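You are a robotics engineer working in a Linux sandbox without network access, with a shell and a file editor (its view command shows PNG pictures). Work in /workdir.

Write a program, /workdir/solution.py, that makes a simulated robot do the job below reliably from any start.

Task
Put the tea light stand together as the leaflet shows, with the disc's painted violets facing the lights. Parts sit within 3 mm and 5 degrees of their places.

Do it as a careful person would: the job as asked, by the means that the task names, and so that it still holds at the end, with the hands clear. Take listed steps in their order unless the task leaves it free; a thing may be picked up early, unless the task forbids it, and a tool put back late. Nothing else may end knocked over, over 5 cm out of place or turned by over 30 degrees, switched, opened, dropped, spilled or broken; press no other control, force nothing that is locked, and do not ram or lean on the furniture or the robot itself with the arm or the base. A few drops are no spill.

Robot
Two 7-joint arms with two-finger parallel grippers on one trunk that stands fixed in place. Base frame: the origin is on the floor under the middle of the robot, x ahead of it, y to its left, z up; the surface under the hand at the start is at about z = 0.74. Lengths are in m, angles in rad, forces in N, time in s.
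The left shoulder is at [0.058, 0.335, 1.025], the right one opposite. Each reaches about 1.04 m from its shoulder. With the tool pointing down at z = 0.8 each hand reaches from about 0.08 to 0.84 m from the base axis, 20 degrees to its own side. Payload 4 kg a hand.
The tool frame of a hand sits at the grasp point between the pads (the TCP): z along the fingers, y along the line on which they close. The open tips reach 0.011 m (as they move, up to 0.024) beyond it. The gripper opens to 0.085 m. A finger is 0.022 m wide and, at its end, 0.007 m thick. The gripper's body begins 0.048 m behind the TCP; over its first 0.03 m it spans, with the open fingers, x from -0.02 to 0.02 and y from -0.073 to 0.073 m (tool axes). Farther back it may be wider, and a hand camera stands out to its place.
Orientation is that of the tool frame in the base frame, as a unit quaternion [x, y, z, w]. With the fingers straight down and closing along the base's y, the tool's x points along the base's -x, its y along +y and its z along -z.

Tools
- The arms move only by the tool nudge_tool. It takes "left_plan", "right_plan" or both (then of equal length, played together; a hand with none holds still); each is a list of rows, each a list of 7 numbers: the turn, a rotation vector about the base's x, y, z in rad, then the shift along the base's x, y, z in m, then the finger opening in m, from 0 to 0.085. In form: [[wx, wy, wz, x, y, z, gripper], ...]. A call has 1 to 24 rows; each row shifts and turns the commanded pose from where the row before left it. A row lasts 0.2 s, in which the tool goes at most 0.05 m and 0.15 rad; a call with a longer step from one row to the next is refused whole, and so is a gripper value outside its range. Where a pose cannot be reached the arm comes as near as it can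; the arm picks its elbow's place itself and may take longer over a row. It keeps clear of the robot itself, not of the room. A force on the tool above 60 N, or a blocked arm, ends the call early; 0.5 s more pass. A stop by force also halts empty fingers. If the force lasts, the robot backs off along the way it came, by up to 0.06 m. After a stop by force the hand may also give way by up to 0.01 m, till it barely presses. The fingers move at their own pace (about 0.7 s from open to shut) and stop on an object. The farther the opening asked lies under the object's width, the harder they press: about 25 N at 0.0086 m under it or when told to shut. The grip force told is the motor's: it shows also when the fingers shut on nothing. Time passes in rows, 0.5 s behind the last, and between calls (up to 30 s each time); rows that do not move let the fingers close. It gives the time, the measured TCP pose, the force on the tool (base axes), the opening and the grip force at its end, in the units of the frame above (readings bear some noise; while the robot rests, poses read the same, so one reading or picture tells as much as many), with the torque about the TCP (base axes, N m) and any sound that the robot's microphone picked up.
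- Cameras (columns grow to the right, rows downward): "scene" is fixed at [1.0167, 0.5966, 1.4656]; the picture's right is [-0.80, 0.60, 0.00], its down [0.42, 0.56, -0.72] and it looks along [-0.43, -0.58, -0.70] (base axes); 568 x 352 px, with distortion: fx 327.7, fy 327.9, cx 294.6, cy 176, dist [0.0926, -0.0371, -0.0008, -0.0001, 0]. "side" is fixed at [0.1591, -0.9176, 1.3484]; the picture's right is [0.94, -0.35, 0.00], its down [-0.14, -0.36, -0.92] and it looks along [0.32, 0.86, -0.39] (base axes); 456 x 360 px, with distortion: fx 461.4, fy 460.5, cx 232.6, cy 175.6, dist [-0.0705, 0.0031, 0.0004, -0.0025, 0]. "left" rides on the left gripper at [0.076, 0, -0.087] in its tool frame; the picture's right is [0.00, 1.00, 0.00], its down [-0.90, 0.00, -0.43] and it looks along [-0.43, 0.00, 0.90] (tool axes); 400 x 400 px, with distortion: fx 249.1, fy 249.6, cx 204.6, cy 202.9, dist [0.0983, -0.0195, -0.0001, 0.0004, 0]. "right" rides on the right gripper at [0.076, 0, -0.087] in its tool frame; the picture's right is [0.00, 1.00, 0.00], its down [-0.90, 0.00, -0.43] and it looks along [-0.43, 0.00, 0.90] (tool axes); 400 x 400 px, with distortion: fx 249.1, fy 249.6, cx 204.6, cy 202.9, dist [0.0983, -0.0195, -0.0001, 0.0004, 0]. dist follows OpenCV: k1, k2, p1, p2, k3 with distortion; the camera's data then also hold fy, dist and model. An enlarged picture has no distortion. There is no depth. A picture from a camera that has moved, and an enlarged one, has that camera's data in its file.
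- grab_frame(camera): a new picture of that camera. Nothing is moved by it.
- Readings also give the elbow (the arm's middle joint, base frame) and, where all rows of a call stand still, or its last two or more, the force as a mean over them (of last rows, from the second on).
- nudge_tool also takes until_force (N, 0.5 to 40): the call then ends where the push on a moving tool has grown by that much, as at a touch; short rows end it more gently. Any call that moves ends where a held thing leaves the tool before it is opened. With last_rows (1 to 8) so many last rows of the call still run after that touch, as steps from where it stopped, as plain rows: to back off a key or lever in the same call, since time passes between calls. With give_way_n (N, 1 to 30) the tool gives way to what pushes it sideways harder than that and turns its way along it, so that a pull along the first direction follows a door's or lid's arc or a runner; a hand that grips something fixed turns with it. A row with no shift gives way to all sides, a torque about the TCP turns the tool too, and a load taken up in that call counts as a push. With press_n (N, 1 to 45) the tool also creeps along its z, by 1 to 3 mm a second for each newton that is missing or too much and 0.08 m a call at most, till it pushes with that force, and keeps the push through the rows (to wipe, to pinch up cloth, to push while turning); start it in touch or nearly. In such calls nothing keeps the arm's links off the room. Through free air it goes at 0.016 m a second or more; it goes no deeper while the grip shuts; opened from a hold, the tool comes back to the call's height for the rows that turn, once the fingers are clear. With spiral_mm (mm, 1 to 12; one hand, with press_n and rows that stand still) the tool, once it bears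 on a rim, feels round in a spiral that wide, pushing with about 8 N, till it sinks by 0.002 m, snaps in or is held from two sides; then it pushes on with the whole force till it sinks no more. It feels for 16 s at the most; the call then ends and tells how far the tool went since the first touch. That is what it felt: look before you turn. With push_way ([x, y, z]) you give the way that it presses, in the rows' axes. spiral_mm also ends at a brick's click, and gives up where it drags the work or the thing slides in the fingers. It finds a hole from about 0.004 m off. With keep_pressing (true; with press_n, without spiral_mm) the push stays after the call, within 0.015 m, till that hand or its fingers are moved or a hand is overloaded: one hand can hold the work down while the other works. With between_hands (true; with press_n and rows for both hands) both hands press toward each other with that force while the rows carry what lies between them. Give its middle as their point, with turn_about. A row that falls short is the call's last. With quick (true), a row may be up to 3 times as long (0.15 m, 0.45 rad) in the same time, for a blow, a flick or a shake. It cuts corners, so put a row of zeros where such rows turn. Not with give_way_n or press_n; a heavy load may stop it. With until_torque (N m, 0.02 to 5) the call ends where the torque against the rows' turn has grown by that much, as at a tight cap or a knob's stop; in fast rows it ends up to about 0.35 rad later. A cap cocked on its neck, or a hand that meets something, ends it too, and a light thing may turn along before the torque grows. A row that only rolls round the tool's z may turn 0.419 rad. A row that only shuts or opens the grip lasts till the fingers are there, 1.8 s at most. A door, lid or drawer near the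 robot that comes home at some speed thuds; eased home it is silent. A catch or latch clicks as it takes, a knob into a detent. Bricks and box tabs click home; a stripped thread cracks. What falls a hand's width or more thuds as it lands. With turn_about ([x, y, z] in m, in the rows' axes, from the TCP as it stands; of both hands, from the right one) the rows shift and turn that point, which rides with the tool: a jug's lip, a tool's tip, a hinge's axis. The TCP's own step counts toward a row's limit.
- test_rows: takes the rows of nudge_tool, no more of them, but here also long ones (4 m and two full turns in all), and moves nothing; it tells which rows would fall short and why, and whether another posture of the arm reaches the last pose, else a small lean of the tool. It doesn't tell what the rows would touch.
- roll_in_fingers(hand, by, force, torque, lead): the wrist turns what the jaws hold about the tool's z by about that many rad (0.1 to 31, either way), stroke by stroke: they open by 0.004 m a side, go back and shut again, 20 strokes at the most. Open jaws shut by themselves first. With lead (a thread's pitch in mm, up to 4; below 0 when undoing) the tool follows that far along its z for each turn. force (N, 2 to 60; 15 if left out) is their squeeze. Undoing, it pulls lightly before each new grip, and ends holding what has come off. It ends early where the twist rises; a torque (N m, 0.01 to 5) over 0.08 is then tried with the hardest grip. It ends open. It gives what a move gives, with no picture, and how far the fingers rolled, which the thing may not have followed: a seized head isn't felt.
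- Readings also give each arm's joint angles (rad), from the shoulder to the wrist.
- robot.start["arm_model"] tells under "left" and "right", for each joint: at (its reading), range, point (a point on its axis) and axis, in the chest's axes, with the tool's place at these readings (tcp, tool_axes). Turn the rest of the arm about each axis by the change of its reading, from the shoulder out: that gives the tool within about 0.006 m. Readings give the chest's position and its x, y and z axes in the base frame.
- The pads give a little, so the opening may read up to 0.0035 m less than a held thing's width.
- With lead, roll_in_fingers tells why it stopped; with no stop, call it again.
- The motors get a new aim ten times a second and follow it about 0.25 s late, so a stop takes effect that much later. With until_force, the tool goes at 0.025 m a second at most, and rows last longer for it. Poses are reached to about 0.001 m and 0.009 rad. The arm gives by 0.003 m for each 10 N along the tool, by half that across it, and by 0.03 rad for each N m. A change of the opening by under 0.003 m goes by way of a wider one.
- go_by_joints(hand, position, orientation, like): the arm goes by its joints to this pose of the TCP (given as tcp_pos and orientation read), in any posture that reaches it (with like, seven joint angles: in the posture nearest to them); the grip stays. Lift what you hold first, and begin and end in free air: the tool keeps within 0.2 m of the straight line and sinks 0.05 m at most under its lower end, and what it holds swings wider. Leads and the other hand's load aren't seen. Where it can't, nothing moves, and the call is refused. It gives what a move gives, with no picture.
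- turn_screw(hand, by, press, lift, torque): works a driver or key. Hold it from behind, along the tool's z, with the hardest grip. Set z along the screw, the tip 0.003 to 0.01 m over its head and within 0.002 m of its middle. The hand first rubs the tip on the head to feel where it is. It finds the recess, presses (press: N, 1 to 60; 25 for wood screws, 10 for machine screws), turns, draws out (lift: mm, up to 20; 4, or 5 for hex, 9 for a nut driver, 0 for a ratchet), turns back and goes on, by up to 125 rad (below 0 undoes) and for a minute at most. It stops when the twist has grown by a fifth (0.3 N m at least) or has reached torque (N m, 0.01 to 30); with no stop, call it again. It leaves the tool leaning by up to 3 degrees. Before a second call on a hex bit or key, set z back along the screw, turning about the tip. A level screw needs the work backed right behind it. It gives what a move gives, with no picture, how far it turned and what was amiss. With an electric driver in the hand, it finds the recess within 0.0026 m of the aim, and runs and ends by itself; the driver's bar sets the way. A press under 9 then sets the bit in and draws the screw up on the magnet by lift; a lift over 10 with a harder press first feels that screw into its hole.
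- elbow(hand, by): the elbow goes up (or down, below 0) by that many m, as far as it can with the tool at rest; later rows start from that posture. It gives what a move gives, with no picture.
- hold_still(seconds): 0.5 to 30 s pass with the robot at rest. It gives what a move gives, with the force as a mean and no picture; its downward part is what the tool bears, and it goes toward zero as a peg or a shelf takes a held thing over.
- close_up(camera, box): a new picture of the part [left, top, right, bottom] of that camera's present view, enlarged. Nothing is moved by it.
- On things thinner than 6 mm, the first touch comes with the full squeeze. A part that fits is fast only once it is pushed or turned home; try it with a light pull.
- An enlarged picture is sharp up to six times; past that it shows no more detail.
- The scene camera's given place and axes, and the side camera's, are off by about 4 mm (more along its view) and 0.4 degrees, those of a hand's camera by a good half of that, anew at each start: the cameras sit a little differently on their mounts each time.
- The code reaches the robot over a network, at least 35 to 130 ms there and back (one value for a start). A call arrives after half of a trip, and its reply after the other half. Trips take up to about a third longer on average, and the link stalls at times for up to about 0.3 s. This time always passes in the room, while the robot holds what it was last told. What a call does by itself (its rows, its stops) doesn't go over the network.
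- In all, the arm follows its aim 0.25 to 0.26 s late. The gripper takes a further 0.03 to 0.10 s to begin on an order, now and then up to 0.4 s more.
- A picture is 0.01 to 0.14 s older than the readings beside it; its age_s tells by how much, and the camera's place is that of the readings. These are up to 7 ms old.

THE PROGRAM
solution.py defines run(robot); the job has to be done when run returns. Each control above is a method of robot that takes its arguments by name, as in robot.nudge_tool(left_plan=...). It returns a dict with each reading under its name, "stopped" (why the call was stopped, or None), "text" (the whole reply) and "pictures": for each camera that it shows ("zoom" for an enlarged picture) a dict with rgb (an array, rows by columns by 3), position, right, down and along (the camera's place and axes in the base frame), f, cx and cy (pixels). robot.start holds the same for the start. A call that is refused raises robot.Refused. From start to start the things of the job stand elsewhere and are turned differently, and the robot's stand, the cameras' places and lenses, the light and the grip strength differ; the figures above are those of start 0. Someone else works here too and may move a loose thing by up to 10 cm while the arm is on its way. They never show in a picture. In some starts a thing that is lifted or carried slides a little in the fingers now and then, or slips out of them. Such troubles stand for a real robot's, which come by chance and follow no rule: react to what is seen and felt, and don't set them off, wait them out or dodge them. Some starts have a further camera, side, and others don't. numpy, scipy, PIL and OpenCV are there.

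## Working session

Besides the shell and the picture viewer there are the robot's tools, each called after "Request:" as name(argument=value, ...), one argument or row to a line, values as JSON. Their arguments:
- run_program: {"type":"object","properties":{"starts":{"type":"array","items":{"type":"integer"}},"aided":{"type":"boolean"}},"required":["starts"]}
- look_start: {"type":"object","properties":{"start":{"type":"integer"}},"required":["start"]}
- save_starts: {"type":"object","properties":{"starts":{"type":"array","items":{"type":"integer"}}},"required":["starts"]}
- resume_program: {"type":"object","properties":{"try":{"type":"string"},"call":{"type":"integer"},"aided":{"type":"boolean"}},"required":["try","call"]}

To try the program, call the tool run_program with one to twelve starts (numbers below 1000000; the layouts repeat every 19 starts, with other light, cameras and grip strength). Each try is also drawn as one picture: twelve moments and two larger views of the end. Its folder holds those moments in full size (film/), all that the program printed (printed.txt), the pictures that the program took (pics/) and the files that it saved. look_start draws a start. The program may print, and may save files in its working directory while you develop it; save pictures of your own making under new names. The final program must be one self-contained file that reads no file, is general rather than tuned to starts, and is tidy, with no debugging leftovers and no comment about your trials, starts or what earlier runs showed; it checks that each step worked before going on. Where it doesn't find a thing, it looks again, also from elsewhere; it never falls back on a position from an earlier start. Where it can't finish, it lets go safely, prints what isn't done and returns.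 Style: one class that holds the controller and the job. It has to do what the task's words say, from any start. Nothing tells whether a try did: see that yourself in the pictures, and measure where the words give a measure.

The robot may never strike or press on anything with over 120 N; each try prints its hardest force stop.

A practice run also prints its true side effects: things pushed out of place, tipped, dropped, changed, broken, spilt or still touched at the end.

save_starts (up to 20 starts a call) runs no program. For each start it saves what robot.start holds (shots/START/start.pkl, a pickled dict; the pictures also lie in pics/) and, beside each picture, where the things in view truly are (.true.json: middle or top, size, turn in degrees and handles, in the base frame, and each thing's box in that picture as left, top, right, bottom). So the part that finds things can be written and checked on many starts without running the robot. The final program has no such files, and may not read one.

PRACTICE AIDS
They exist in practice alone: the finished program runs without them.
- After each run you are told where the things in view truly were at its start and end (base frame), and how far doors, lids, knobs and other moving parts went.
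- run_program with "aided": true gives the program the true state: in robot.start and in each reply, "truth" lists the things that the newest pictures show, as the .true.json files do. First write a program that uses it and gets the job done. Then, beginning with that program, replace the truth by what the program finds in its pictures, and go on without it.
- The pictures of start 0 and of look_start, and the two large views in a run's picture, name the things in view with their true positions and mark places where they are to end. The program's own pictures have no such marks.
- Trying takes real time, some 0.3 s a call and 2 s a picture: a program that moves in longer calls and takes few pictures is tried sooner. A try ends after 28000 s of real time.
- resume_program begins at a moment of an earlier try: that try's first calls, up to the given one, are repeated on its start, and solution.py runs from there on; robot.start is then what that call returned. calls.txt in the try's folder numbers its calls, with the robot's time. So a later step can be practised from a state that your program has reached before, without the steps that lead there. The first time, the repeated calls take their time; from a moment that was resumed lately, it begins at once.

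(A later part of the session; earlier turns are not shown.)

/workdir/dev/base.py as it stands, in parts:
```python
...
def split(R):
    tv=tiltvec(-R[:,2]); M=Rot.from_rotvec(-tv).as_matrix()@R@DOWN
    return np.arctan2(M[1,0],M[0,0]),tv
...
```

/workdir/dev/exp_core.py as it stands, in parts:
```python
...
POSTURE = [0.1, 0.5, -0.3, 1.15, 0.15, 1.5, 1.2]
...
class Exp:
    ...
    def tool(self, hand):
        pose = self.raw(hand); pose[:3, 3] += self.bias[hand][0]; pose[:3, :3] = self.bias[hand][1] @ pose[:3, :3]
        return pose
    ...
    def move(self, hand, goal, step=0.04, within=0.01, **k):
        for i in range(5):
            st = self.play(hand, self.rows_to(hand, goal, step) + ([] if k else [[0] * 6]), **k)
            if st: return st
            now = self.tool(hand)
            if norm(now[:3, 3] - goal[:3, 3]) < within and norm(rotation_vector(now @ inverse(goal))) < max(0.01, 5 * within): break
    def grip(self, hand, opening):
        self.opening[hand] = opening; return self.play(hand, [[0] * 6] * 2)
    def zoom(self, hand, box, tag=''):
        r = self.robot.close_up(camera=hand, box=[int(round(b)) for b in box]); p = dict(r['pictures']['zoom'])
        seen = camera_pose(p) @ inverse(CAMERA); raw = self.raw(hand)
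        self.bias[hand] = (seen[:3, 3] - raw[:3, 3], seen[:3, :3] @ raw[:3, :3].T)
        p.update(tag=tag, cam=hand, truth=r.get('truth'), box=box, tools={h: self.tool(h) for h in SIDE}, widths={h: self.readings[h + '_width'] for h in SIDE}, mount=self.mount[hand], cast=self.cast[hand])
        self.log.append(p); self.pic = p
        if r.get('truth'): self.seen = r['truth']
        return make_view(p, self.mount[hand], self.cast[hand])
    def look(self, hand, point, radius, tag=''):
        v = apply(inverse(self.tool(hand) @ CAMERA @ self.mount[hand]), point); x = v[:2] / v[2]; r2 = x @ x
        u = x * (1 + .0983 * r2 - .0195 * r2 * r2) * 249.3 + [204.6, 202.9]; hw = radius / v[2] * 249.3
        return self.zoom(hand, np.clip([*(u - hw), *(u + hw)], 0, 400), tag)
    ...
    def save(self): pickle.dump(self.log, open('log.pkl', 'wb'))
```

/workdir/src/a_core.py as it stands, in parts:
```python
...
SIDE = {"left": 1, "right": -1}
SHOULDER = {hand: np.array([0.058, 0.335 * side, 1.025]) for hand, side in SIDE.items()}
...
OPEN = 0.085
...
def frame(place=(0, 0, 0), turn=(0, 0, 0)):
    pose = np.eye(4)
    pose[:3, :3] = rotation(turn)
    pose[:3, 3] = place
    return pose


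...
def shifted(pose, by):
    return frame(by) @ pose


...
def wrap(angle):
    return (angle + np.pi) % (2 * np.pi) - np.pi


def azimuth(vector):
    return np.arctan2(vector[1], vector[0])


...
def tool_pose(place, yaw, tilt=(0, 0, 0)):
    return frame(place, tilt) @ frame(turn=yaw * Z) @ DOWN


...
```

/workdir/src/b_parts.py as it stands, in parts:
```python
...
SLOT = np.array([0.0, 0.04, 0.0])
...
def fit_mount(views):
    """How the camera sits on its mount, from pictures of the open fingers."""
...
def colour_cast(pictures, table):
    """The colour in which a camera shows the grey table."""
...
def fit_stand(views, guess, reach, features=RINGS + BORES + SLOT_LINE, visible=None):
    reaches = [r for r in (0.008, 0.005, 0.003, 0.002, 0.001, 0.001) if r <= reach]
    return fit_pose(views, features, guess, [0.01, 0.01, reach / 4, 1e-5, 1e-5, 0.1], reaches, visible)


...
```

Request:
run_program(
  starts=[1,3,4,5,8,9,11,14,15,16,17,18],
  aided=true,
)

```text
start 1: the program ran to its end; ended at 189 s after 117 calls; force stops 0; side effects: none; picture: runs/012_start1/film.png
truly, at the start (base frame, m): tea light stand middle [0.465, 0.069, 0.755], turned 174.0 degrees; finished violet disc middle [0.596, 0.298, 0.81], turned -108.0 degrees; tea light middle [0.573, -0.199, 0.76], turned -139.0 degrees; glass chimney middle [0.415, -0.085, 0.772], turned 74.0 degrees; tea light middle [0.668, 0.136, 0.751], turned -102.0 degrees; glass chimney middle [0.588, -0.31, 0.772], turned -149.0 degrees; tea light board middle [0.613, -0.15, 0.744], turned -90.0 degrees; violet disc holder middle [0.599, 0.298, 0.756], turned -108.0 degrees
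truly, at the end (base frame, m): tea light stand middle [0.465, 0.069, 0.755], turned 174.0 degrees; finished violet disc middle [0.601, 0.295, 0.81], turned -108.0 degrees; tea light middle [0.572, -0.199, 0.76], turned -139.0 degrees; glass chimney middle [0.415, -0.084, 0.772], turned 67.0 degrees; tea light middle [0.677, 0.221, 0.751], turned -101.0 degrees; glass chimney middle [0.588, -0.311, 0.772], turned -149.0 degrees; violet disc holder middle [0.598, 0.298, 0.756], turned -108.0 degrees

start 3: the program ran to its end; ended at 137 s after 87 calls; force stops 0; side effects: none; picture: runs/012_start3/film.png
truly, at the start (base frame, m): tea light stand middle [0.545, 0.122, 0.755], turned -100.0 degrees; finished violet disc middle [0.561, 0.314, 0.81], turned -91.0 degrees; tea light middle [0.557, -0.043, 0.756], turned 120.0 degrees; glass chimney middle [0.421, -0.019, 0.772], turned 10.0 degrees; tea light middle [0.684, -0.31, 0.751], turned -177.0 degrees; glass chimney middle [0.476, -0.296, 0.772], turned 171.0 degrees; tea light board middle [0.563, -0.146, 0.744], turned -94.0 degrees; violet disc holder middle [0.564, 0.314, 0.756], turned -91.0 degrees; tea light leaflet middle [0.787, 0.135, 0.873], turned -95.0 degrees
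truly, at the end (base frame, m): tea light stand middle [0.545, 0.122, 0.755], turned -100.0 degrees; finished violet disc middle [0.56, 0.315, 0.81], turned -91.0 degrees; tea light middle [0.557, -0.043, 0.756], turned 120.0 degrees; glass chimney middle [0.421, -0.02, 0.772], turned 10.0 degrees; tea light middle [0.684, -0.311, 0.751], turned -177.0 degrees; glass chimney middle [0.476, -0.296, 0.772], turned 171.0 degrees; violet disc holder middle [0.564, 0.314, 0.756], turned -91.0 degrees; brush box middle [0.52, -0.673, 0.75], turned 1.0 degrees

start 4: the program ran to its end; ended at 154 s after 91 calls; force stops 0; side effects: none; picture: runs/012_start4/film.png
truly, at the start (base frame, m): tea light stand middle [0.592, 0.188, 0.755], turned 9.0 degrees; finished violet disc middle [0.621, 0.36, 0.81], turned -92.0 degrees; tea light middle [0.675, -0.17, 0.76], turned 151.0 degrees; glass chimney middle [0.641, -0.085, 0.781], turned -118.0 degrees; tea light middle [0.506, -0.195, 0.758], turned 140.0 degrees; glass chimney middle [0.432, -0.049, 0.772], turned 92.0 degrees; violet disc holder middle [0.623, 0.359, 0.756], turned -92.0 degrees; tea light leaflet middle [0.851, 0.128, 0.873], turned -92.0 degrees; tea light board middle [0.584, -0.108, 0.744], turned -81.0 degrees
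truly, at the end (base frame, m): tea light stand middle [0.592, 0.188, 0.755], turned 9.0 degrees; finished violet disc middle [0.621, 0.36, 0.81], turned -92.0 degrees; tea light middle [0.675, -0.17, 0.76], turned 151.0 degrees; glass chimney middle [0.641, -0.085, 0.781], turned -119.0 degrees; tea light middle [0.506, -0.195, 0.758], turned 140.0 degrees; glass chimney middle [0.432, -0.049, 0.772], turned 92.0 degrees; violet disc holder middle [0.624, 0.359, 0.756], turned -92.0 degrees; brush box middle [0.57, -0.623, 0.75], turned 1.0 degrees

start 5: the program ran to its end; ended at 183 s after 120 calls; force stops 0; side effects: none; picture: runs/012_start5/film.png
truly, at the start (base frame, m): tea light stand middle [0.452, 0.158, 0.755], turned -35.0 degrees; finished violet disc middle [0.604, 0.35, 0.81], turned -89.0 degrees; tea light middle [0.508, -0.23, 0.751], turned -116.0 degrees; glass chimney middle [0.488, -0.045, 0.772], turned 76.0 degrees; tea light middle [0.684, -0.144, 0.76], turned 26.0 degrees; glass chimney middle [0.598, -0.233, 0.772], turned 74.0 degrees; violet disc holder middle [0.606, 0.35, 0.756], turned -89.0 degrees; tea light board middle [0.617, -0.085, 0.744], turned -89.0 degrees; tea light leaflet middle [0.849, 0.202, 0.873], turned -81.0 degrees
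truly, at the end (base frame, m): tea light stand middle [0.452, 0.158, 0.755], turned -35.0 degrees; finished violet disc middle [0.604, 0.351, 0.81], turned -89.0 degrees; tea light middle [0.508, -0.23, 0.751], turned -116.0 degrees; glass chimney middle [0.488, -0.044, 0.772], turned 76.0 degrees; tea light middle [0.684, -0.144, 0.76], turned 26.0 degrees; glass chimney middle [0.599, -0.233, 0.772], turned 73.0 degrees; violet disc holder middle [0.607, 0.35, 0.756], turned -89.0 degrees; brush box middle [0.57, -0.623, 0.75], turned 1.0 degrees

start 8: the program ran to its end; ended at 179 s after 108 calls; force stops 0; side effects: none; picture: runs/012_start8/film.png
truly, at the start (base frame, m): tea light stand middle [0.485, 0.115, 0.755], turned 160.0 degrees; finished violet disc middle [0.532, 0.294, 0.81], turned -81.0 degrees; tea light middle [0.37, -0.125, 0.751], turned 161.0 degrees; glass chimney middle [0.511, -0.303, 0.772], turned 179.0 degrees; tea light middle [0.592, -0.309, 0.751], turned 8.0 degrees; glass chimney middle [0.411, -0.23, 0.772], turned 67.0 degrees; tea light board middle [0.563, -0.15, 0.744], turned -90.0 degrees; violet disc holder middle [0.534, 0.295, 0.756], turned -81.0 degrees; brush box middle [0.52, -0.673, 0.75], turned 1.0 degrees; tea light leaflet middle [0.805, 0.052, 0.873], turned -92.0 degrees
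truly, at the end (base frame, m): tea light stand middle [0.485, 0.115, 0.755], turned 160.0 degrees; finished violet disc middle [0.532, 0.293, 0.81], turned -81.0 degrees; tea light middle [0.333, -0.176, 0.751], turned 160.0 degrees; glass chimney middle [0.51, -0.304, 0.772], turned 179.0 degrees; tea light middle [0.581, -0.311, 0.751], turned 5.0 degrees; glass chimney middle [0.411, -0.231, 0.772], turned 67.0 degrees; violet disc holder middle [0.535, 0.295, 0.756], turned -81.0 degrees; brush box middle [0.52, -0.673, 0.75], turned 1.0 degrees

start 9: the program ran to its end; ended at 190 s after 117 calls; force stops 0; side effects: none; picture: runs/012_start9/film.png
truly, at the start (base frame, m): tea light stand middle [0.57, 0.037, 0.755], turned -75.0 degrees; finished violet disc middle [0.55, 0.253, 0.81], turned -72.0 degrees; tea light middle [0.483, -0.248, 0.76], turned 106.0 degrees; glass chimney middle [0.471, -0.324, 0.772], turned -118.0 degrees; tea light middle [0.365, -0.066, 0.751], turned -34.0 degrees; glass chimney middle [0.395, -0.179, 0.772], turned -99.0 degrees; tea light board middle [0.563, -0.2, 0.744], turned -90.0 degrees; violet disc holder middle [0.552, 0.254, 0.756], turned -72.0 degrees
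truly, at the end (base frame, m): tea light stand middle [0.57, 0.037, 0.755], turned -75.0 degrees; finished violet disc middle [0.549, 0.253, 0.81], turned -72.0 degrees; tea light middle [0.483, -0.248, 0.76], turned 106.0 degrees; glass chimney middle [0.544, -0.348, 0.766], turned -109.0 degrees; tea light middle [0.366, -0.066, 0.751], turned -33.0 degrees; glass chimney middle [0.395, -0.179, 0.772], turned -99.0 degrees; violet disc holder middle [0.552, 0.254, 0.756], turned -72.0 degrees; tea light board middle [0.563, -0.2, 0.744], turned -90.0 degrees

start 11: the program ran to its end; ended at 192 s after 120 calls; force stops 0; side effects: none; picture: runs/012_start11/film.png
truly, at the start (base frame, m): tea light stand middle [0.559, 0.071, 0.755], turned -95.0 degrees; finished violet disc middle [0.527, 0.288, 0.81], turned -76.0 degrees; tea light middle [0.631, -0.104, 0.76], turned -42.0 degrees; glass chimney middle [0.397, 0.12, 0.772], turned 10.0 degrees; tea light middle [0.432, -0.017, 0.751], turned 166.0 degrees; glass chimney middle [0.581, -0.182, 0.781], turned 103.0 degrees; tea light board middle [0.563, -0.15, 0.744], turned -90.0 degrees; violet disc holder middle [0.529, 0.289, 0.756], turned -76.0 degrees; tea light leaflet middle [0.8, 0.145, 0.873], turned -96.0 degrees
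truly, at the end (base frame, m): tea light stand middle [0.559, 0.071, 0.755], turned -95.0 degrees; finished violet disc middle [0.526, 0.288, 0.81], turned -76.0 degrees; tea light middle [0.631, -0.104, 0.76], turned -42.0 degrees; glass chimney middle [0.397, 0.12, 0.772], turned 4.0 degrees; tea light middle [0.432, -0.018, 0.751], turned 166.0 degrees; glass chimney middle [0.581, -0.183, 0.781], turned 96.0 degrees; violet disc holder middle [0.53, 0.289, 0.756], turned -76.0 degrees; brush box middle [0.52, -0.673, 0.75], turned 1.0 degrees

start 14: the program ran to its end; ended at 203 s after 129 calls; force stops 0; side effects: none; picture: runs/012_start14/film.png
truly, at the start (base frame, m): tea light stand middle [0.601, 0.164, 0.755], turned -87.0 degrees; finished violet disc middle [0.585, 0.362, 0.81], turned -87.0 degrees; tea light middle [0.457, 0.159, 0.751], turned 23.0 degrees; glass chimney middle [0.595, -0.044, 0.781], turned -101.0 degrees; tea light middle [0.616, -0.149, 0.76], turned -111.0 degrees; glass chimney middle [0.388, -0.079, 0.772], turned 82.0 degrees; violet disc holder middle [0.587, 0.362, 0.756], turned -87.0 degrees; tea light leaflet middle [0.827, 0.148, 0.873], turned -92.0 degrees; tea light board middle [0.613, -0.1, 0.744], turned -90.0 degrees
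truly, at the end (base frame, m): tea light stand middle [0.601, 0.164, 0.755], turned -87.0 degrees; finished violet disc middle [0.583, 0.364, 0.81], turned -87.0 degrees; tea light middle [0.458, 0.16, 0.751], turned 23.0 degrees; glass chimney middle [0.596, -0.043, 0.781], turned -100.0 degrees; tea light middle [0.617, -0.15, 0.76], turned -111.0 degrees; glass chimney middle [0.388, -0.08, 0.772], turned 82.0 degrees; violet disc holder middle [0.586, 0.362, 0.756], turned -86.0 degrees; brush box middle [0.57, -0.623, 0.75], turned 1.0 degrees

start 15: the program ran to its end; ended at 181 s after 113 calls; force stops 0; side effects: none; picture: runs/012_start15/film.png
truly, at the start (base frame, m): tea light stand middle [0.627, 0.177, 0.755], turned 79.0 degrees; finished violet disc middle [0.655, 0.365, 0.81], turned -90.0 degrees; tea light middle [0.684, -0.265, 0.751], turned -134.0 degrees; glass chimney middle [0.681, -0.126, 0.781], turned 150.0 degrees; tea light middle [0.489, -0.099, 0.751], turned -75.0 degrees; glass chimney middle [0.523, 0.016, 0.772], turned 64.0 degrees; tea light board middle [0.663, -0.1, 0.744], turned -90.0 degrees; violet disc holder middle [0.658, 0.365, 0.756], turned -90.0 degrees
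truly, at the end (base frame, m): tea light stand middle [0.627, 0.177, 0.755], turned 79.0 degrees; finished violet disc middle [0.654, 0.364, 0.81], turned -90.0 degrees; tea light middle [0.684, -0.265, 0.751], turned -134.0 degrees; glass chimney middle [0.678, -0.06, 0.781], turned 150.0 degrees; tea light middle [0.489, -0.098, 0.751], turned -73.0 degrees; glass chimney middle [0.522, 0.016, 0.772], turned 64.0 degrees; violet disc holder middle [0.658, 0.365, 0.756], turned -90.0 degrees

start 16: the program ran to its end; ended at 201 s after 128 calls; force stops 0; side effects: none; picture: runs/012_start16/film.png
truly, at the start (base frame, m): tea light stand middle [0.626, 0.049, 0.755], turned 16.0 degrees; finished violet disc middle [0.677, 0.29, 0.81], turned -63.0 degrees; tea light middle [0.57, 0.174, 0.751], turned -9.0 degrees; glass chimney middle [0.554, -0.096, 0.772], turned 153.0 degrees; tea light middle [0.684, -0.31, 0.751], turned 79.0 degrees; glass chimney middle [0.499, -0.182, 0.772], turned 116.0 degrees; violet disc holder middle [0.679, 0.291, 0.756], turned -63.0 degrees; tea light board middle [0.699, -0.155, 0.744], turned -90.0 degrees
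truly, at the end (base frame, m): tea light stand middle [0.626, 0.049, 0.755], turned 16.0 degrees; finished violet disc middle [0.676, 0.291, 0.81], turned -63.0 degrees; tea light middle [0.57, 0.174, 0.751], turned -9.0 degrees; glass chimney middle [0.553, -0.094, 0.772], turned 148.0 degrees; tea light middle [0.685, -0.31, 0.751], turned 79.0 degrees; glass chimney middle [0.446, -0.109, 0.772], turned 117.0 degrees

start 17: the program ran to its end; ended at 200 s after 128 calls; force stops 0; side effects: none; picture: runs/012_start17/film.png
truly, at the start (base frame, m): tea light stand middle [0.522, 0.037, 0.755], turned -33.0 degrees; finished violet disc middle [0.564, 0.238, 0.81], turned -107.0 degrees; tea light middle [0.499, -0.333, 0.751], turned -128.0 degrees; glass chimney middle [0.391, -0.231, 0.772], turned -135.0 degrees; tea light middle [0.375, -0.141, 0.751], turned 148.0 degrees; glass chimney middle [0.69, -0.23, 0.772], turned 158.0 degrees; violet disc holder middle [0.566, 0.237, 0.756], turned -107.0 degrees; tea light board middle [0.563, -0.2, 0.744], turned -90.0 degrees; tea light leaflet middle [0.795, 0.124, 0.873], turned -92.0 degrees; brush box middle [0.52, -0.723, 0.75], turned 1.0 degrees
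truly, at the end (base frame, m): tea light stand middle [0.522, 0.037, 0.755], turned -33.0 degrees; finished violet disc middle [0.567, 0.235, 0.81], turned -107.0 degrees; tea light middle [0.473, -0.377, 0.751], turned -130.0 degrees; glass chimney middle [0.392, -0.232, 0.772], turned -133.0 degrees; tea light middle [0.376, -0.142, 0.751], turned 148.0 degrees; glass chimney middle [0.691, -0.229, 0.772], turned 158.0 degrees; violet disc holder middle [0.567, 0.237, 0.756], turned -107.0 degrees; tea light board middle [0.563, -0.2, 0.744], turned -90.0 degrees

start 18: the program ran to its end; ended at 165 s after 106 calls; force stops 0; side effects: none; picture: runs/012_start18/film.png
truly, at the start (base frame, m): tea light stand middle [0.552, 0.152, 0.755], turned -84.0 degrees; finished violet disc middle [0.573, 0.352, 0.81], turned -90.0 degrees; tea light middle [0.56, -0.004, 0.758], turned -34.0 degrees; glass chimney middle [0.397, 0.151, 0.772], turned 125.0 degrees; tea light middle [0.691, -0.255, 0.751], turned -59.0 degrees; glass chimney middle [0.391, 0.003, 0.772], turned -92.0 degrees; tea light board middle [0.563, -0.1, 0.744], turned -90.0 degrees; violet disc holder middle [0.575, 0.352, 0.756], turned -90.0 degrees; tea light leaflet middle [0.796, 0.154, 0.873], turned -91.0 degrees
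truly, at the end (base frame, m): tea light stand middle [0.552, 0.152, 0.755], turned -84.0 degrees; finished violet disc middle [0.572, 0.352, 0.81], turned -90.0 degrees; tea light middle [0.56, -0.004, 0.758], turned -34.0 degrees; glass chimney middle [0.397, 0.151, 0.772], turned 124.0 degrees; tea light middle [0.692, -0.255, 0.751], turned -59.0 degrees; glass chimney middle [0.39, 0.003, 0.772], turned -93.0 degrees; violet disc holder middle [0.576, 0.352, 0.756], turned -90.0 degrees; brush box middle [0.52, -0.623, 0.75], turned 1.0 degrees; red tub middle [0.496, -0.697, 0.758], turned -87.0 degrees
```

```bash
cd /workdir && cat > dev/slips.py <<'E'
import sys,glob,re,numpy as np
for f in sorted(glob.glob(f'/workdir/runs/{sys.argv[1]}_*/trace.txt')):
    last=None; n=0; print(f.split('/')[-2])
    for l in open(f):
        m=re.search(r'rel \[(.*?)\] (\d+) (\d+)',l)
        if not m: print('   ',l.strip()[:230]); continue
        v=np.array([*map(float,m[1].split()),int(m[2]),int(m[3])])
        if 'shut' not in l and (np.abs(v-last).max()>1.5 or 'None' not in l): print('   ',prev.strip()[:110]); print('  >',l.strip()[:260])
        last=v; prev=l
E
python3 dev/slips.py 012
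```

```text
012_start1
    disc lift 21.6 [0.595 0.3   0.916] rel [-1.  0. 55.] 94 120 w 0.0012 14.8 None []
  > disc lift 23.1 [0.593 0.298 0.964] rel [-0. -0. 57.] 93 120 w 0.0012 14.9 None []
    light shut 90.5 [0.668 0.136 0.777] rel [-84.  16.  26.] 0 22 w 0.0003 17.8 None []
  > light lift 91.9 [0.668 0.136 0.8  ] rel [-84.  16.  48.] 0 22 w 0.0003 17.7 None []
    light lift 91.9 [0.668 0.136 0.8  ] rel [-84.  16.  48.] 0 22 w 0.0003 17.7 None []
  > light lift 93.1 [0.668 0.136 0.827] rel [-84.  15.  76.] 0 22 w 0.0003 17.5 None []
    light lift 93.1 [0.668 0.136 0.827] rel [-84.  15.  76.] 0 22 w 0.0003 17.5 None []
  > light lift 94.6 [0.667 0.135 0.877] rel [-85.  16. 126.] 0 22 w 0.0003 17.4 None []
    light lift 94.6 [0.667 0.135 0.877] rel [-85.  16. 126.] 0 22 w 0.0003 17.4 None []
  > light carry 96.2 [0.61  0.086 0.878] rel [-149.  -26.  126.] 0 22 w 0.0003 18.1 None []
    light carry 96.2 [0.61  0.086 0.878] rel [-149.  -26.  126.] 0 22 w 0.0003 18.1 None []
  > light carry 97.8 [0.547 0.037 0.878] rel [-213.  -74.  127.] 0 22 w 0.0003 17.8 None []
    light carry 97.8 [0.547 0.037 0.878] rel [-213.  -74.  127.] 0 22 w 0.0003 17.8 None []
  > light back 99.5 [0.609 0.087 0.875] rel [-148.  -27.  124.] 0 22 w 0.0003 17.8 None []
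    light back 99.5 [0.609 0.087 0.875] rel [-148.  -27.  124.] 0 22 w 0.0003 17.8 None []
  > light back 101.1 [0.667 0.135 0.878] rel [-85.  14. 127.] 0 22 w 0.0003 17.8 None []
    light back 101.1 [0.667 0.135 0.878] rel [-85.  14. 127.] 0 22 w 0.0003 17.8 None []
  > light down 102.7 [0.668 0.137 0.807] rel [-83.  15.  56.] 0 22 w 0.0003 17.5 None []
    imney back 136.6 [ 0.354 -0.035  0.9  ] rel [ 2. -0. 28.] 0 66 w 0.0514 21.4 None []
  > imney back 138.2 [ 0.415 -0.087  0.9  ] rel [ 1. -0. 32.] 1 66 w 0.0513 20.5 None []
    imney lift 162.6 [ 0.586 -0.309  0.821] rel [-1.  1. 29.] 0 65 w 0.0515 22.2 None []
  > imney lift 164.0 [ 0.589 -0.31   0.851] rel [-1. -1. 28.] 0 65 w 0.0515 21.8 None []
012_start11
    disc back 28.1 [0.464 0.235 0.965] rel [-1. -0. 55.] 93 120 w 0.0012 37.7 None []
  > disc back 29.8 [0.526 0.288 0.965] rel [-1. -0. 61.] 93 121 w 0.0012 37.6 None []
    imney lift 134.6 [0.398 0.12  0.9  ] rel [-0.  1. 29.] 1 65 w 0.0515 43.1 None []
  > imney carry 136.2 [0.336 0.071 0.901] rel [-0.  0. 32.] 0 65 w 0.051 42.2 None []
    imney shut 167.9 [ 0.581 -0.182  0.811] rel [-0.  0. 29.] 0 65 w 0.0522 45.0 None []
  > imney lift 169.1 [ 0.581 -0.182  0.83 ] rel [-0. -0. 36.] 0 65 w 0.0522 25.1 None []
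012_start14
    light carry 105.6 [ 0.496 -0.05   0.887] rel [ 0. -0. 27.] 1 22 w 0.0375 41.8 None []
  > light back 107.2 [ 0.557 -0.1    0.885] rel [-0. -0. 31.] 0 22 w 0.0375 42.1 None []
    imney back 150.4 [ 0.598 -0.046  0.911] rel [-0. -1. 29.] 0 66 w 0.0518 41.8 None []
  > imney down 152.0 [ 0.594 -0.043  0.841] rel [ 0.  1. 29.] 0 65 w 0.0518 41.4 None []
012_start15
    imney shut 122.3 [ 0.681 -0.126  0.81 ] rel [64. 17. 28.] 0 65 w 0.0 33.8 None []
  > imney lift 123.7 [ 0.681 -0.126  0.83 ] rel [64. 16. 49.] 0 65 w 0.0 33.5 None []
    imney lift 123.7 [ 0.681 -0.126  0.83 ] rel [64. 16. 49.] 0 65 w 0.0 33.5 None []
  > imney lift 124.9 [ 0.682 -0.126  0.86 ] rel [64. 16. 79.] 0 65 w 0.0 33.8 None []
    imney lift 124.9 [ 0.682 -0.126  0.86 ] rel [64. 16. 79.] 0 65 w 0.0 33.8 None []
  > imney lift 126.2 [ 0.681 -0.125  0.909] rel [ 63.  16. 129.] 0 65 w 0.0 33.2 None []
    imney lift 126.2 [ 0.681 -0.125  0.909] rel [ 63.  16. 129.] 0 65 w 0.0 33.2 None []
  > imney carry 127.8 [ 0.62  -0.076  0.909] rel [ -1.  60. 128.] 0 65 w 0.0 33.7 None []
    imney carry 127.8 [ 0.62  -0.076  0.909] rel [ -1.  60. 128.] 0 65 w 0.0 33.7 None []
  > imney carry 129.4 [ 0.562 -0.026  0.911] rel [ 52. -25. 139.] 0 65 w 0.0 34.2 None []
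    imney carry 129.4 [ 0.562 -0.026  0.911] rel [ 52. -25. 139.] 0 65 w 0.0 34.2 None []
  > imney back 130.9 [ 0.62  -0.077  0.91 ] rel [  1.  60. 129.] 0 65 w 0.0 34.3 None []
    imney back 130.9 [ 0.62  -0.077  0.91 ] rel [  1.  60. 129.] 0 65 w 0.0 34.3 None []
  > imney back 132.5 [ 0.681 -0.126  0.91 ] rel [ 63.  17. 129.] 0 65 w 0.0 33.7 None []
    imney back 132.5 [ 0.681 -0.126  0.91 ] rel [ 63.  17. 129.] 0 65 w 0.0 33.7 None []
  > imney down 134.1 [ 0.681 -0.125  0.84 ] rel [63. 16. 59.] 0 65 w 0.0 33.7 None []
012_start16
    imney lift 141.1 [ 0.553 -0.095  0.852] rel [ 1.  0. 29.] 0 66 w 0.0516 30.6 None []
  > imney lift 143.1 [ 0.552 -0.097  0.899] rel [ 1.  0. 48.] 0 65 w 0.0511 30.3 None []
    imney shut 174.2 [ 0.499 -0.182  0.801] rel [ 85. -29.  30.] 0 65 w 0.0001 24.0 None []
  > imney lift 175.7 [ 0.499 -0.181  0.821] rel [ 85. -28.  49.] 0 65 w 0.0001 23.6 None []
    imney lift 175.7 [ 0.499 -0.181  0.821] rel [ 85. -28.  49.] 0 65 w 0.0001 23.6 None []
  > imney lift 176.9 [ 0.5   -0.184  0.853] rel [ 88. -30.  80.] 0 65 w 0.0001 23.8 None []
    imney lift 176.9 [ 0.5   -0.184  0.853] rel [ 88. -30.  80.] 0 65 w 0.0001 23.8 None []
  > imney lift 178.3 [ 0.499 -0.183  0.9  ] rel [ 86. -29. 128.] 0 65 w 0.0001 24.5 None []
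    imney lift 178.3 [ 0.499 -0.183  0.9  ] rel [ 86. -29. 128.] 0 65 w 0.0001 24.5 None []
  > imney carry 179.9 [ 0.438 -0.131  0.901] rel [ 19.  15. 129.] 0 65 w 0.0001 23.8 None []
    imney carry 179.9 [ 0.438 -0.131  0.901] rel [ 19.  15. 129.] 0 65 w 0.0001 23.8 None []
  > imney carry 181.6 [ 0.379 -0.082  0.904] rel [-46.  55. 132.] 0 65 w 0.0001 23.2 None []
    imney carry 181.6 [ 0.379 -0.082  0.904] rel [-46.  55. 132.] 0 65 w 0.0001 23.2 None []
  > imney back 183.2 [ 0.44  -0.131  0.9  ] rel [ 19.  13. 128.] 0 65 w 0.0001 23.6 None []
    imney back 183.2 [ 0.44  -0.131  0.9  ] rel [ 19.  13. 128.] 0 65 w 0.0001 23.6 None []
  > imney back 184.9 [ 0.499 -0.181  0.9  ] rel [ 86. -29. 127.] 0 65 w 0.0001 23.7 None []
    imney back 184.9 [ 0.499 -0.181  0.9  ] rel [ 86. -29. 127.] 0 65 w 0.0001 23.7 None []
  > imney down 186.5 [ 0.499 -0.182  0.833] rel [ 86. -29.  61.] 0 65 w 0.0001 24.0 None []
012_start17
    light shut 59.9 [ 0.499 -0.333  0.778] rel [-45. -25.  27.] 0 22 w 0.0001 22.7 None []
  > light lift 61.0 [ 0.5   -0.332  0.798] rel [-46. -26.  47.] 0 22 w 0.0001 22.7 None []
    light lift 61.0 [ 0.5   -0.332  0.798] rel [-46. -26.  47.] 0 22 w 0.0001 22.7 None []
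  > light lift 62.2 [ 0.498 -0.334  0.827] rel [-44. -24.  76.] 0 22 w 0.0001 22.7 None []
    light lift 62.2 [ 0.498 -0.334  0.827] rel [-44. -24.  76.] 0 22 w 0.0001 22.7 None []
  > light lift 63.6 [ 0.498 -0.334  0.878] rel [-44. -24. 127.] 0 22 w 0.0001 22.7 None []
    light lift 63.6 [ 0.498 -0.334  0.878] rel [-44. -24. 127.] 0 22 w 0.0001 22.7 None []
  > light carry 65.1 [ 0.44  -0.282  0.876] rel [-95.  35. 125.] 0 22 w 0.0001 23.1 None []
    light carry 65.1 [ 0.44  -0.282  0.876] rel [-95.  35. 125.] 0 22 w 0.0001 23.1 None []
  > light carry 66.7 [ 0.379 -0.233  0.878] rel [ 92.  -6. 127.] 0 22 w 0.0001 22.5 None []
    light carry 66.7 [ 0.379 -0.233  0.878] rel [ 92.  -6. 127.] 0 22 w 0.0001 22.5 None []
  > light back 68.3 [ 0.439 -0.283  0.878] rel [-93.  36. 127.] 0 22 w 0.0001 22.8 None []
    light back 68.3 [ 0.439 -0.283  0.878] rel [-93.  36. 127.] 0 22 w 0.0001 22.8 None []
  > light back 69.9 [ 0.498 -0.335  0.878] rel [-42. -24. 127.] 0 22 w 0.0001 23.3 None []
    light back 69.9 [ 0.498 -0.335  0.878] rel [-42. -24. 127.] 0 22 w 0.0001 23.3 None []
  > light down 71.4 [ 0.499 -0.331  0.806] rel [-47. -25.  55.] 0 22 w 0.0001 22.4 None []
012_start18
012_start3
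    disc shut 17.9 [0.558 0.314 0.865] rel [ 0.  0. 55.] 93 120 w 0.0012 16.0 None []
  > disc lift 19.0 [0.558 0.314 0.885] rel [-1.  1. 75.] 93 122 w 0.0012 16.1 None []
    imney lift 86.7 [ 0.421 -0.019  0.902] rel [ 0.  0. 28.] 0 65 w 0.0517 22.6 None []
  > imney carry 88.3 [0.361 0.03  0.902] rel [-0.  0. 30.] 0 65 w 0.0517 22.3 None []
    imney lift 116.0 [ 0.477 -0.296  0.821] rel [ 0. -1. 28.] 0 65 w 0.0512 22.9 None []
  > imney lift 117.2 [ 0.475 -0.296  0.851] rel [-0.  1. 28.] 0 65 w 0.0512 22.5 None []
012_start4
    light back 65.3 [ 0.615 -0.121  0.886] rel [ 0. -1. 28.] 0 23 w 0.0378 20.7 None []
  > light back 67.0 [ 0.674 -0.168  0.886] rel [ 0.  1. 27.] 0 22 w 0.0378 20.9 None []
012_start5
    imney shut 124.3 [ 0.488 -0.045  0.802] rel [ 1. -0. 28.] 0 65 w 0.0519 37.2 None []
  > imney lift 125.5 [ 0.488 -0.046  0.822] rel [ 1. -0. 30.] 0 65 w 0.0519 37.8 None []
012_start8
    light shut 59.8 [ 0.37  -0.125  0.778] rel [-23. -58.  27.] 0 22 w 0.0 29.0 None []
  > light lift 61.0 [ 0.37  -0.125  0.797] rel [-23. -59.  46.] 0 22 w 0.0 29.1 None []
    light lift 61.0 [ 0.37  -0.125  0.797] rel [-23. -59.  46.] 0 22 w 0.0 29.1 None []
  > light lift 62.4 [ 0.37  -0.126  0.828] rel [-23. -58.  77.] 0 22 w 0.0 28.3 None []
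    light lift 62.4 [ 0.37  -0.126  0.828] rel [-23. -58.  77.] 0 22 w 0.0 28.3 None []
  > light lift 63.8 [ 0.369 -0.124  0.878] rel [-25. -58. 127.] 0 22 w 0.0 28.9 None []
    light lift 63.8 [ 0.369 -0.124  0.878] rel [-25. -58. 127.] 0 22 w 0.0 28.9 None []
  > light carry 65.4 [ 0.31  -0.075  0.876] rel [-98. -34. 125.] 0 22 w 0.0 29.0 None []
    light carry 65.4 [ 0.31  -0.075  0.876] rel [-98. -34. 125.] 0 22 w 0.0 29.0 None []
  > light carry 67.0 [ 0.251 -0.025  0.878] rel [-172.  -12.  127.] 0 22 w 0.0 28.9 None []
    light carry 67.0 [ 0.251 -0.025  0.878] rel [-172.  -12.  127.] 0 22 w 0.0 28.9 None []
  > light back 68.6 [ 0.311 -0.074  0.877] rel [-98. -35. 126.] 0 22 w 0.0 28.7 None []
    light back 68.6 [ 0.311 -0.074  0.877] rel [-98. -35. 126.] 0 22 w 0.0 28.7 None []
  > light back 70.2 [ 0.371 -0.126  0.878] rel [-23. -59. 127.] 0 22 w 0.0 29.1 None []
    light back 70.2 [ 0.371 -0.126  0.878] rel [-23. -59. 127.] 0 22 w 0.0 29.1 None []
  > light down 71.8 [ 0.37  -0.125  0.807] rel [-23. -58.  56.] 0 22 w 0.0 29.1 None []
    light shut 98.6 [ 0.595 -0.308  0.786] rel [-1. -7. 34.] 0 22 w 0.0 26.3 None []
  > light lift 100.9 [ 0.586 -0.31   0.786] rel [-1. -5. 35.] 0 22 w 0.0 28.6 stopped in row 3 (right hand): the held thing left the tool; the commanded pose is now the measured one []
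    {'name': 'tea light', 'centre': [0.581, -0.311, 0.751], 'size': [0.038, 0.038, 0.022], 'yaw': 5.0, 'tilt': 0, 'foot_top_z': [0.74, 0.762]}
012_start9
    imney lift 139.6 [ 0.471 -0.323  0.851] rel [ 2.  0. 29.] 0 65 w 0.0514 28.4 None []
  > imney lift 141.5 [ 0.471 -0.324  0.901] rel [-24.  73. 135.] 90 68 w 0.0 18.3 stopped in row 4 (right hand): the held thing left the tool; the commanded pose is now the measured one []
    {'name': 'glass chimney', 'centre': [0.544, -0.348, 0.766], 'size': [0.052, 0.052, 0.065], 'yaw': -109.0, 'tilt': 90, 'foot_top_z': [0.732, 0.8]}
```

```bash
cd /workdir
cat > dev/exp4.py <<'E'

def run(robot):
    e = Exp(robot)
    try: job(e)
    finally: e.save()
def job(e):
    T0 = {n: [t for t in e.truth if t['name'] == n] for n in {t['name'] for t in e.truth}}
    park = {h: tool_pose([.45, .38 * s, 1.07], s * np.pi / 2, -.3 * Y) for h, s in SIDE.items()}
    for h, g in park.items():
        e.readings = e.robot.go_by_joints(hand=h, position=g[:3, 3].tolist(), orientation=Rotation.from_matrix(g[:3, :3]).as_quat().tolist(), like=POSTURE)
    for h in ('right', 'left'):
        s = SIDE[h]; P = []
        for x, y, t in ((.45, .38, .3), (.52, .21, .45), (.45, .04, .3), (.52, -.10, .45)):
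            e.move(h, tool_pose([x, y * s, 1.07], s * np.pi / 2, -t * Y))
            for b in ([0, 20, 220, 240], [180, 20, 400, 240]): e.zoom(h, b, 'survey'); P.append(e.pic)
            if y == .04:
                e.mount[h], sup = fit_mount([e.zoom(h, b, 'finger') for b in ([20, 230, 150, 360], [255, 230, 385, 360])]); print(round(sup, 2), end=' ')
        e.cast[h] = colour_cast(P, .74)
        for p in P: p['mount'] = e.mount[h]; p['cast'] = e.cast[h]
        if h == 'right': e.move(h, park[h])
    t = T0['tea light stand'][0]; S = frame([*t['centre'][:2], .77], np.radians(t['yaw']) * Z); c = S[:3, 3]
    az = azimuth(c - SHOULDER['left']); V = []
    for th in (1.6, 4.0):
        e.move('left', tool_pose(c + .16 * Z, az + th)); V.append(e.look('left', c, .115, 'stand'))
    S, sup = fit_stand(V, S, .005); sy = azimuth(S[:3, 0])
    N = 'finished violet disc'; d = T0[N][0]; c = np.array(d['centre']); dy = np.radians(d['yaw'])
    D = frame(c, dy * Z) @ frame(turn=np.radians(3) * X)
    for th in (np.pi / 2 + .6, -np.pi / 2 + .6):
        e.move(h, tool_pose(c + .12 * Z, dy + th)); e.look(h, c + .01 * Z, .085, 'disc')
    goal = S @ frame(SLOT + .041 * Z)
    flip = max((0, np.pi), key=lambda f: min(abs(wrap(dy + f - azimuth(c - SHOULDER['left']))), abs(wrap(sy + f - azimuth(S[:3, 3] - SHOULDER['left'])))))
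    G = tool_pose(.026 * Z, flip); h = 'left'
    def two(tag):
        e.zoom(h, [145, 80, 265, 200], tag); e.zoom(h, [145, 280, 265, 400], tag)
    e.grip(h, .04)
    e.move(h, shifted(D @ G, .09 * Z), within=.001)
    e.move(h, D @ G, .02, within=.001); two('between')
    e.grip(h, 0); two('shut')
    e.move(h, shifted(D @ G, .034 * Z), .015); two('lifted')
    e.move(h, shifted(goal @ G, .034 * Z), .03, within=.001); two('over'); e.look(h, S[:3, 3], .115, 'stand hover')
    e.move(h, shifted(goal @ G, .023 * Z), .015, within=.0005)
    e.move(h, shifted(goal @ G, -.004 * Z), .0012, until_force=3); two('in')
    e.grip(h, .03); two('released')
    e.move(h, shifted(e.tool(h), .1 * Z), .02); e.grip(h, OPEN); c = goal[:3, 3]
    for th in sorted((np.pi / 2 + .6, -np.pi / 2 + .6, np.pi / 2 - .6, -np.pi / 2 - .6), key=lambda th: (sy + th - az) % (2 * np.pi)):
        if abs(wrap(sy + th - az)) > .5:
            e.move(h, tool_pose(c + .12 * Z, sy + th)); e.look(h, c + .01 * Z, .085, 'disc placed'); e.look(h, S[:3, 3], .115, 'stand after')
E
cat src/a_core.py src/b_parts.py dev/exp_core.py dev/exp4.py > solution.py
```

```text
(no output)
```

Request:
run_program(
  starts=[0,1,4,6,8,12,13,18],
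  aided=true,
)

```text
start 0: the program ran to its end; ended at 83 s after 77 calls; force stops 0; side effects: none; picture: runs/013_start0/film.png
truly, at the start (base frame, m): tea light stand middle [0.66, 0.167, 0.755], turned -140.0 degrees; finished violet disc middle [0.721, 0.396, 0.81], turned -94.0 degrees; tea light middle [0.48, -0.057, 0.751], turned 51.0 degrees; glass chimney middle [0.749, -0.057, 0.781], turned -106.0 degrees; tea light middle [0.65, -0.155, 0.756], turned 93.0 degrees; glass chimney middle [0.574, -0.031, 0.772], turned -33.0 degrees; violet disc holder middle [0.724, 0.396, 0.756], turned -94.0 degrees; tea light board middle [0.713, -0.05, 0.744], turned -90.0 degrees
truly, at the end (base frame, m): tea light stand middle [0.66, 0.168, 0.755], turned -140.0 degrees; finished violet disc middle [0.684, 0.136, 0.811], turned -140.0 degrees; tea light middle [0.48, -0.057, 0.751], turned 51.0 degrees; glass chimney middle [0.749, -0.057, 0.781], turned -106.0 degrees; tea light middle [0.65, -0.155, 0.756], turned 93.0 degrees; glass chimney middle [0.574, -0.031, 0.772], turned -33.0 degrees; tea light board middle [0.713, -0.05, 0.744], turned -90.0 degrees; tea light leaflet middle [0.95, 0.193, 0.873], turned -92.0 degrees; violet disc holder middle [0.723, 0.396, 0.756], turned -94.0 degrees; brush box middle [0.67, -0.573, 0.75], turned 1.0 degrees
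0.99 0.95

start 1: the program ran to its end; ended at 89 s after 80 calls; force stops 0; side effects: none; picture: runs/013_start1/film.png
truly, at the start (base frame, m): tea light stand middle [0.465, 0.069, 0.755], turned 174.0 degrees; finished violet disc middle [0.596, 0.298, 0.81], turned -108.0 degrees; tea light middle [0.573, -0.199, 0.76], turned -139.0 degrees; glass chimney middle [0.415, -0.085, 0.772], turned 74.0 degrees; tea light middle [0.668, 0.136, 0.751], turned -102.0 degrees; glass chimney middle [0.588, -0.31, 0.772], turned -149.0 degrees; tea light board middle [0.613, -0.15, 0.744], turned -90.0 degrees; violet disc holder middle [0.599, 0.298, 0.756], turned -108.0 degrees
truly, at the end (base frame, m): tea light stand middle [0.465, 0.069, 0.755], turned 174.0 degrees; finished violet disc middle [0.461, 0.025, 0.811], turned 174.0 degrees; tea light middle [0.573, -0.199, 0.76], turned -139.0 degrees; glass chimney middle [0.415, -0.085, 0.772], turned 74.0 degrees; tea light middle [0.668, 0.136, 0.751], turned -102.0 degrees; glass chimney middle [0.588, -0.31, 0.772], turned -149.0 degrees; tea light board middle [0.613, -0.15, 0.744], turned -90.0 degrees; violet disc holder middle [0.599, 0.298, 0.756], turned -108.0 degrees; tea light leaflet middle [0.82, 0.126, 0.873], turned -93.0 degrees; brush box middle [0.57, -0.673, 0.75], turned 1.0 degrees
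0.96 0.97

start 4: the program ran to its end; ended at 92 s after 81 calls; force stops 0; side effects: none; picture: runs/013_start4/film.png
truly, at the start (base frame, m): tea light stand middle [0.592, 0.188, 0.755], turned 9.0 degrees; finished violet disc middle [0.621, 0.36, 0.81], turned -92.0 degrees; tea light middle [0.675, -0.17, 0.76], turned 151.0 degrees; glass chimney middle [0.641, -0.085, 0.781], turned -118.0 degrees; tea light middle [0.506, -0.195, 0.758], turned 140.0 degrees; glass chimney middle [0.432, -0.049, 0.772], turned 92.0 degrees; violet disc holder middle [0.623, 0.359, 0.756], turned -92.0 degrees; tea light leaflet middle [0.851, 0.128, 0.873], turned -92.0 degrees; tea light board middle [0.584, -0.108, 0.744], turned -81.0 degrees
truly, at the end (base frame, m): tea light stand middle [0.592, 0.188, 0.755], turned 9.0 degrees; finished violet disc middle [0.583, 0.227, 0.811], turned 9.0 degrees; tea light middle [0.675, -0.17, 0.76], turned 151.0 degrees; glass chimney middle [0.641, -0.085, 0.781], turned -118.0 degrees; tea light middle [0.506, -0.195, 0.758], turned 140.0 degrees; glass chimney middle [0.432, -0.049, 0.772], turned 92.0 degrees; violet disc holder middle [0.624, 0.359, 0.756], turned -92.0 degrees; tea light leaflet middle [0.851, 0.128, 0.873], turned -92.0 degrees; tea light board middle [0.584, -0.108, 0.744], turned -81.0 degrees; brush box middle [0.57, -0.623, 0.75], turned 1.0 degrees
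0.97 0.96

start 6: the program ran to its end; ended at 88 s after 80 calls; force stops 0; side effects: none; picture: runs/013_start6/film.png
truly, at the start (base frame, m): tea light stand middle [0.561, 0.056, 0.755], turned 148.0 degrees; finished violet disc middle [0.644, 0.26, 0.81], turned -59.0 degrees; tea light middle [0.699, -0.148, 0.76], turned 150.0 degrees; glass chimney middle [0.487, -0.139, 0.772], turned 49.0 degrees; tea light middle [0.77, -0.359, 0.751], turned 176.0 degrees; glass chimney middle [0.675, -0.368, 0.772], turned -75.0 degrees; tea light board middle [0.663, -0.2, 0.744], turned -90.0 degrees; violet disc holder middle [0.646, 0.261, 0.756], turned -59.0 degrees
truly, at the end (base frame, m): tea light stand middle [0.561, 0.056, 0.755], turned 148.0 degrees; finished violet disc middle [0.538, 0.024, 0.811], turned 148.0 degrees; tea light middle [0.699, -0.148, 0.76], turned 150.0 degrees; glass chimney middle [0.487, -0.139, 0.772], turned 49.0 degrees; tea light middle [0.77, -0.359, 0.751], turned 176.0 degrees; glass chimney middle [0.675, -0.368, 0.772], turned -75.0 degrees; tea light board middle [0.663, -0.2, 0.744], turned -90.0 degrees; violet disc holder middle [0.648, 0.263, 0.756], turned -59.0 degrees; tea light leaflet middle [0.901, 0.04, 0.873], turned -95.0 degrees
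0.96 0.96

start 8: the program ran to its end; ended at 94 s after 78 calls; force stops 0; side effects: none; picture: runs/013_start8/film.png
truly, at the start (base frame, m): tea light stand middle [0.485, 0.115, 0.755], turned 160.0 degrees; finished violet disc middle [0.532, 0.294, 0.81], turned -81.0 degrees; tea light middle [0.37, -0.125, 0.751], turned 161.0 degrees; glass chimney middle [0.511, -0.303, 0.772], turned 179.0 degrees; tea light middle [0.592, -0.309, 0.751], turned 8.0 degrees; glass chimney middle [0.411, -0.23, 0.772], turned 67.0 degrees; tea light board middle [0.563, -0.15, 0.744], turned -90.0 degrees; violet disc holder middle [0.534, 0.295, 0.756], turned -81.0 degrees; brush box middle [0.52, -0.673, 0.75], turned 1.0 degrees; tea light leaflet middle [0.805, 0.052, 0.873], turned -92.0 degrees
truly, at the end (base frame, m): tea light stand middle [0.485, 0.115, 0.755], turned 160.0 degrees; finished violet disc middle [0.474, 0.076, 0.811], turned 160.0 degrees; tea light middle [0.37, -0.125, 0.751], turned 161.0 degrees; glass chimney middle [0.511, -0.303, 0.772], turned 179.0 degrees; tea light middle [0.592, -0.309, 0.751], turned 8.0 degrees; glass chimney middle [0.411, -0.23, 0.772], turned 67.0 degrees; violet disc holder middle [0.533, 0.295, 0.756], turned -81.0 degrees; tea light board middle [0.563, -0.15, 0.744], turned -90.0 degrees; tea light leaflet middle [0.805, 0.052, 0.873], turned -92.0 degrees; brush box middle [0.52, -0.673, 0.75], turned 1.0 degrees
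0.97 0.97

start 12: the program ran to its end; ended at 83 s after 77 calls; force stops 0; side effects: none; picture: runs/013_start12/film.png
truly, at the start (base frame, m): tea light stand middle [0.597, 0.084, 0.755], turned -139.0 degrees; finished violet disc middle [0.636, 0.3, 0.81], turned -81.0 degrees; tea light middle [0.699, -0.281, 0.751], turned -72.0 degrees; glass chimney middle [0.618, -0.266, 0.777], turned -11.0 degrees; tea light middle [0.484, -0.122, 0.751], turned 169.0 degrees; glass chimney middle [0.789, -0.179, 0.772], turned 129.0 degrees; violet disc holder middle [0.638, 0.301, 0.756], turned -81.0 degrees; tea light board middle [0.663, -0.15, 0.744], turned -90.0 degrees
truly, at the end (base frame, m): tea light stand middle [0.597, 0.084, 0.755], turned -139.0 degrees; finished violet disc middle [0.624, 0.05, 0.811], turned -139.0 degrees; tea light middle [0.699, -0.281, 0.751], turned -72.0 degrees; glass chimney middle [0.618, -0.266, 0.777], turned -11.0 degrees; tea light middle [0.484, -0.122, 0.751], turned 169.0 degrees; glass chimney middle [0.789, -0.179, 0.772], turned 129.0 degrees; tea light leaflet middle [0.842, 0.194, 0.873], turned -93.0 degrees; tea light board middle [0.663, -0.15, 0.744], turned -90.0 degrees; violet disc holder middle [0.638, 0.301, 0.756], turned -81.0 degrees
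0.97 0.95

start 13: the program ran to its end; ended at 79 s after 74 calls; force stops 0; side effects: none; picture: runs/013_start13/film.png
truly, at the start (base frame, m): tea light stand middle [0.527, 0.238, 0.755], turned -160.0 degrees; finished violet disc middle [0.58, 0.413, 0.81], turned -82.0 degrees; tea light middle [0.865, -0.135, 0.751], turned 161.0 degrees; glass chimney middle [0.442, 0.076, 0.772], turned 73.0 degrees; tea light middle [0.613, 0.003, 0.76], turned -179.0 degrees; glass chimney middle [0.48, -0.06, 0.772], turned 15.0 degrees; tea light board middle [0.613, -0.05, 0.744], turned -90.0 degrees; violet disc holder middle [0.582, 0.414, 0.756], turned -82.0 degrees; tea light leaflet middle [0.843, 0.198, 0.873], turned -98.0 degrees
truly, at the end (base frame, m): tea light stand middle [0.527, 0.238, 0.755], turned -160.0 degrees; finished violet disc middle [0.539, 0.2, 0.811], turned -160.0 degrees; tea light middle [0.865, -0.135, 0.751], turned 161.0 degrees; glass chimney middle [0.442, 0.076, 0.772], turned 73.0 degrees; tea light middle [0.613, 0.003, 0.76], turned -179.0 degrees; glass chimney middle [0.48, -0.06, 0.772], turned 15.0 degrees; violet disc holder middle [0.584, 0.414, 0.756], turned -82.0 degrees; tea light leaflet middle [0.843, 0.198, 0.873], turned -98.0 degrees; tea light board middle [0.613, -0.05, 0.744], turned -90.0 degrees; brush box middle [0.57, -0.573, 0.75], turned 1.0 degrees; red tub middle [0.546, -0.646, 0.758], turned -87.0 degrees
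0.97 0.97

start 18: the program ran to its end; ended at 88 s after 81 calls; force stops 0; side effects: none; picture: runs/013_start18/film.png
truly, at the start (base frame, m): tea light stand middle [0.552, 0.152, 0.755], turned -84.0 degrees; finished violet disc middle [0.573, 0.352, 0.81], turned -90.0 degrees; tea light middle [0.56, -0.004, 0.758], turned -34.0 degrees; glass chimney middle [0.397, 0.151, 0.772], turned 125.0 degrees; tea light middle [0.691, -0.255, 0.751], turned -59.0 degrees; glass chimney middle [0.391, 0.003, 0.772], turned -92.0 degrees; tea light board middle [0.563, -0.1, 0.744], turned -90.0 degrees; violet disc holder middle [0.575, 0.352, 0.756], turned -90.0 degrees; tea light leaflet middle [0.796, 0.154, 0.873], turned -91.0 degrees
truly, at the end (base frame, m): tea light stand middle [0.552, 0.152, 0.755], turned -84.0 degrees; finished violet disc middle [0.592, 0.156, 0.811], turned -84.0 degrees; tea light middle [0.56, -0.004, 0.758], turned -34.0 degrees; glass chimney middle [0.397, 0.151, 0.772], turned 125.0 degrees; tea light middle [0.691, -0.255, 0.751], turned -59.0 degrees; glass chimney middle [0.391, 0.003, 0.772], turned -92.0 degrees; tea light leaflet middle [0.796, 0.154, 0.873], turned -91.0 degrees; violet disc holder middle [0.575, 0.352, 0.756], turned -90.0 degrees; tea light board middle [0.563, -0.1, 0.744], turned -90.0 degrees; brush box middle [0.52, -0.623, 0.75], turned 1.0 degrees; red tub middle [0.496, -0.697, 0.758], turned -87.0 degrees
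0.97 0.96
```

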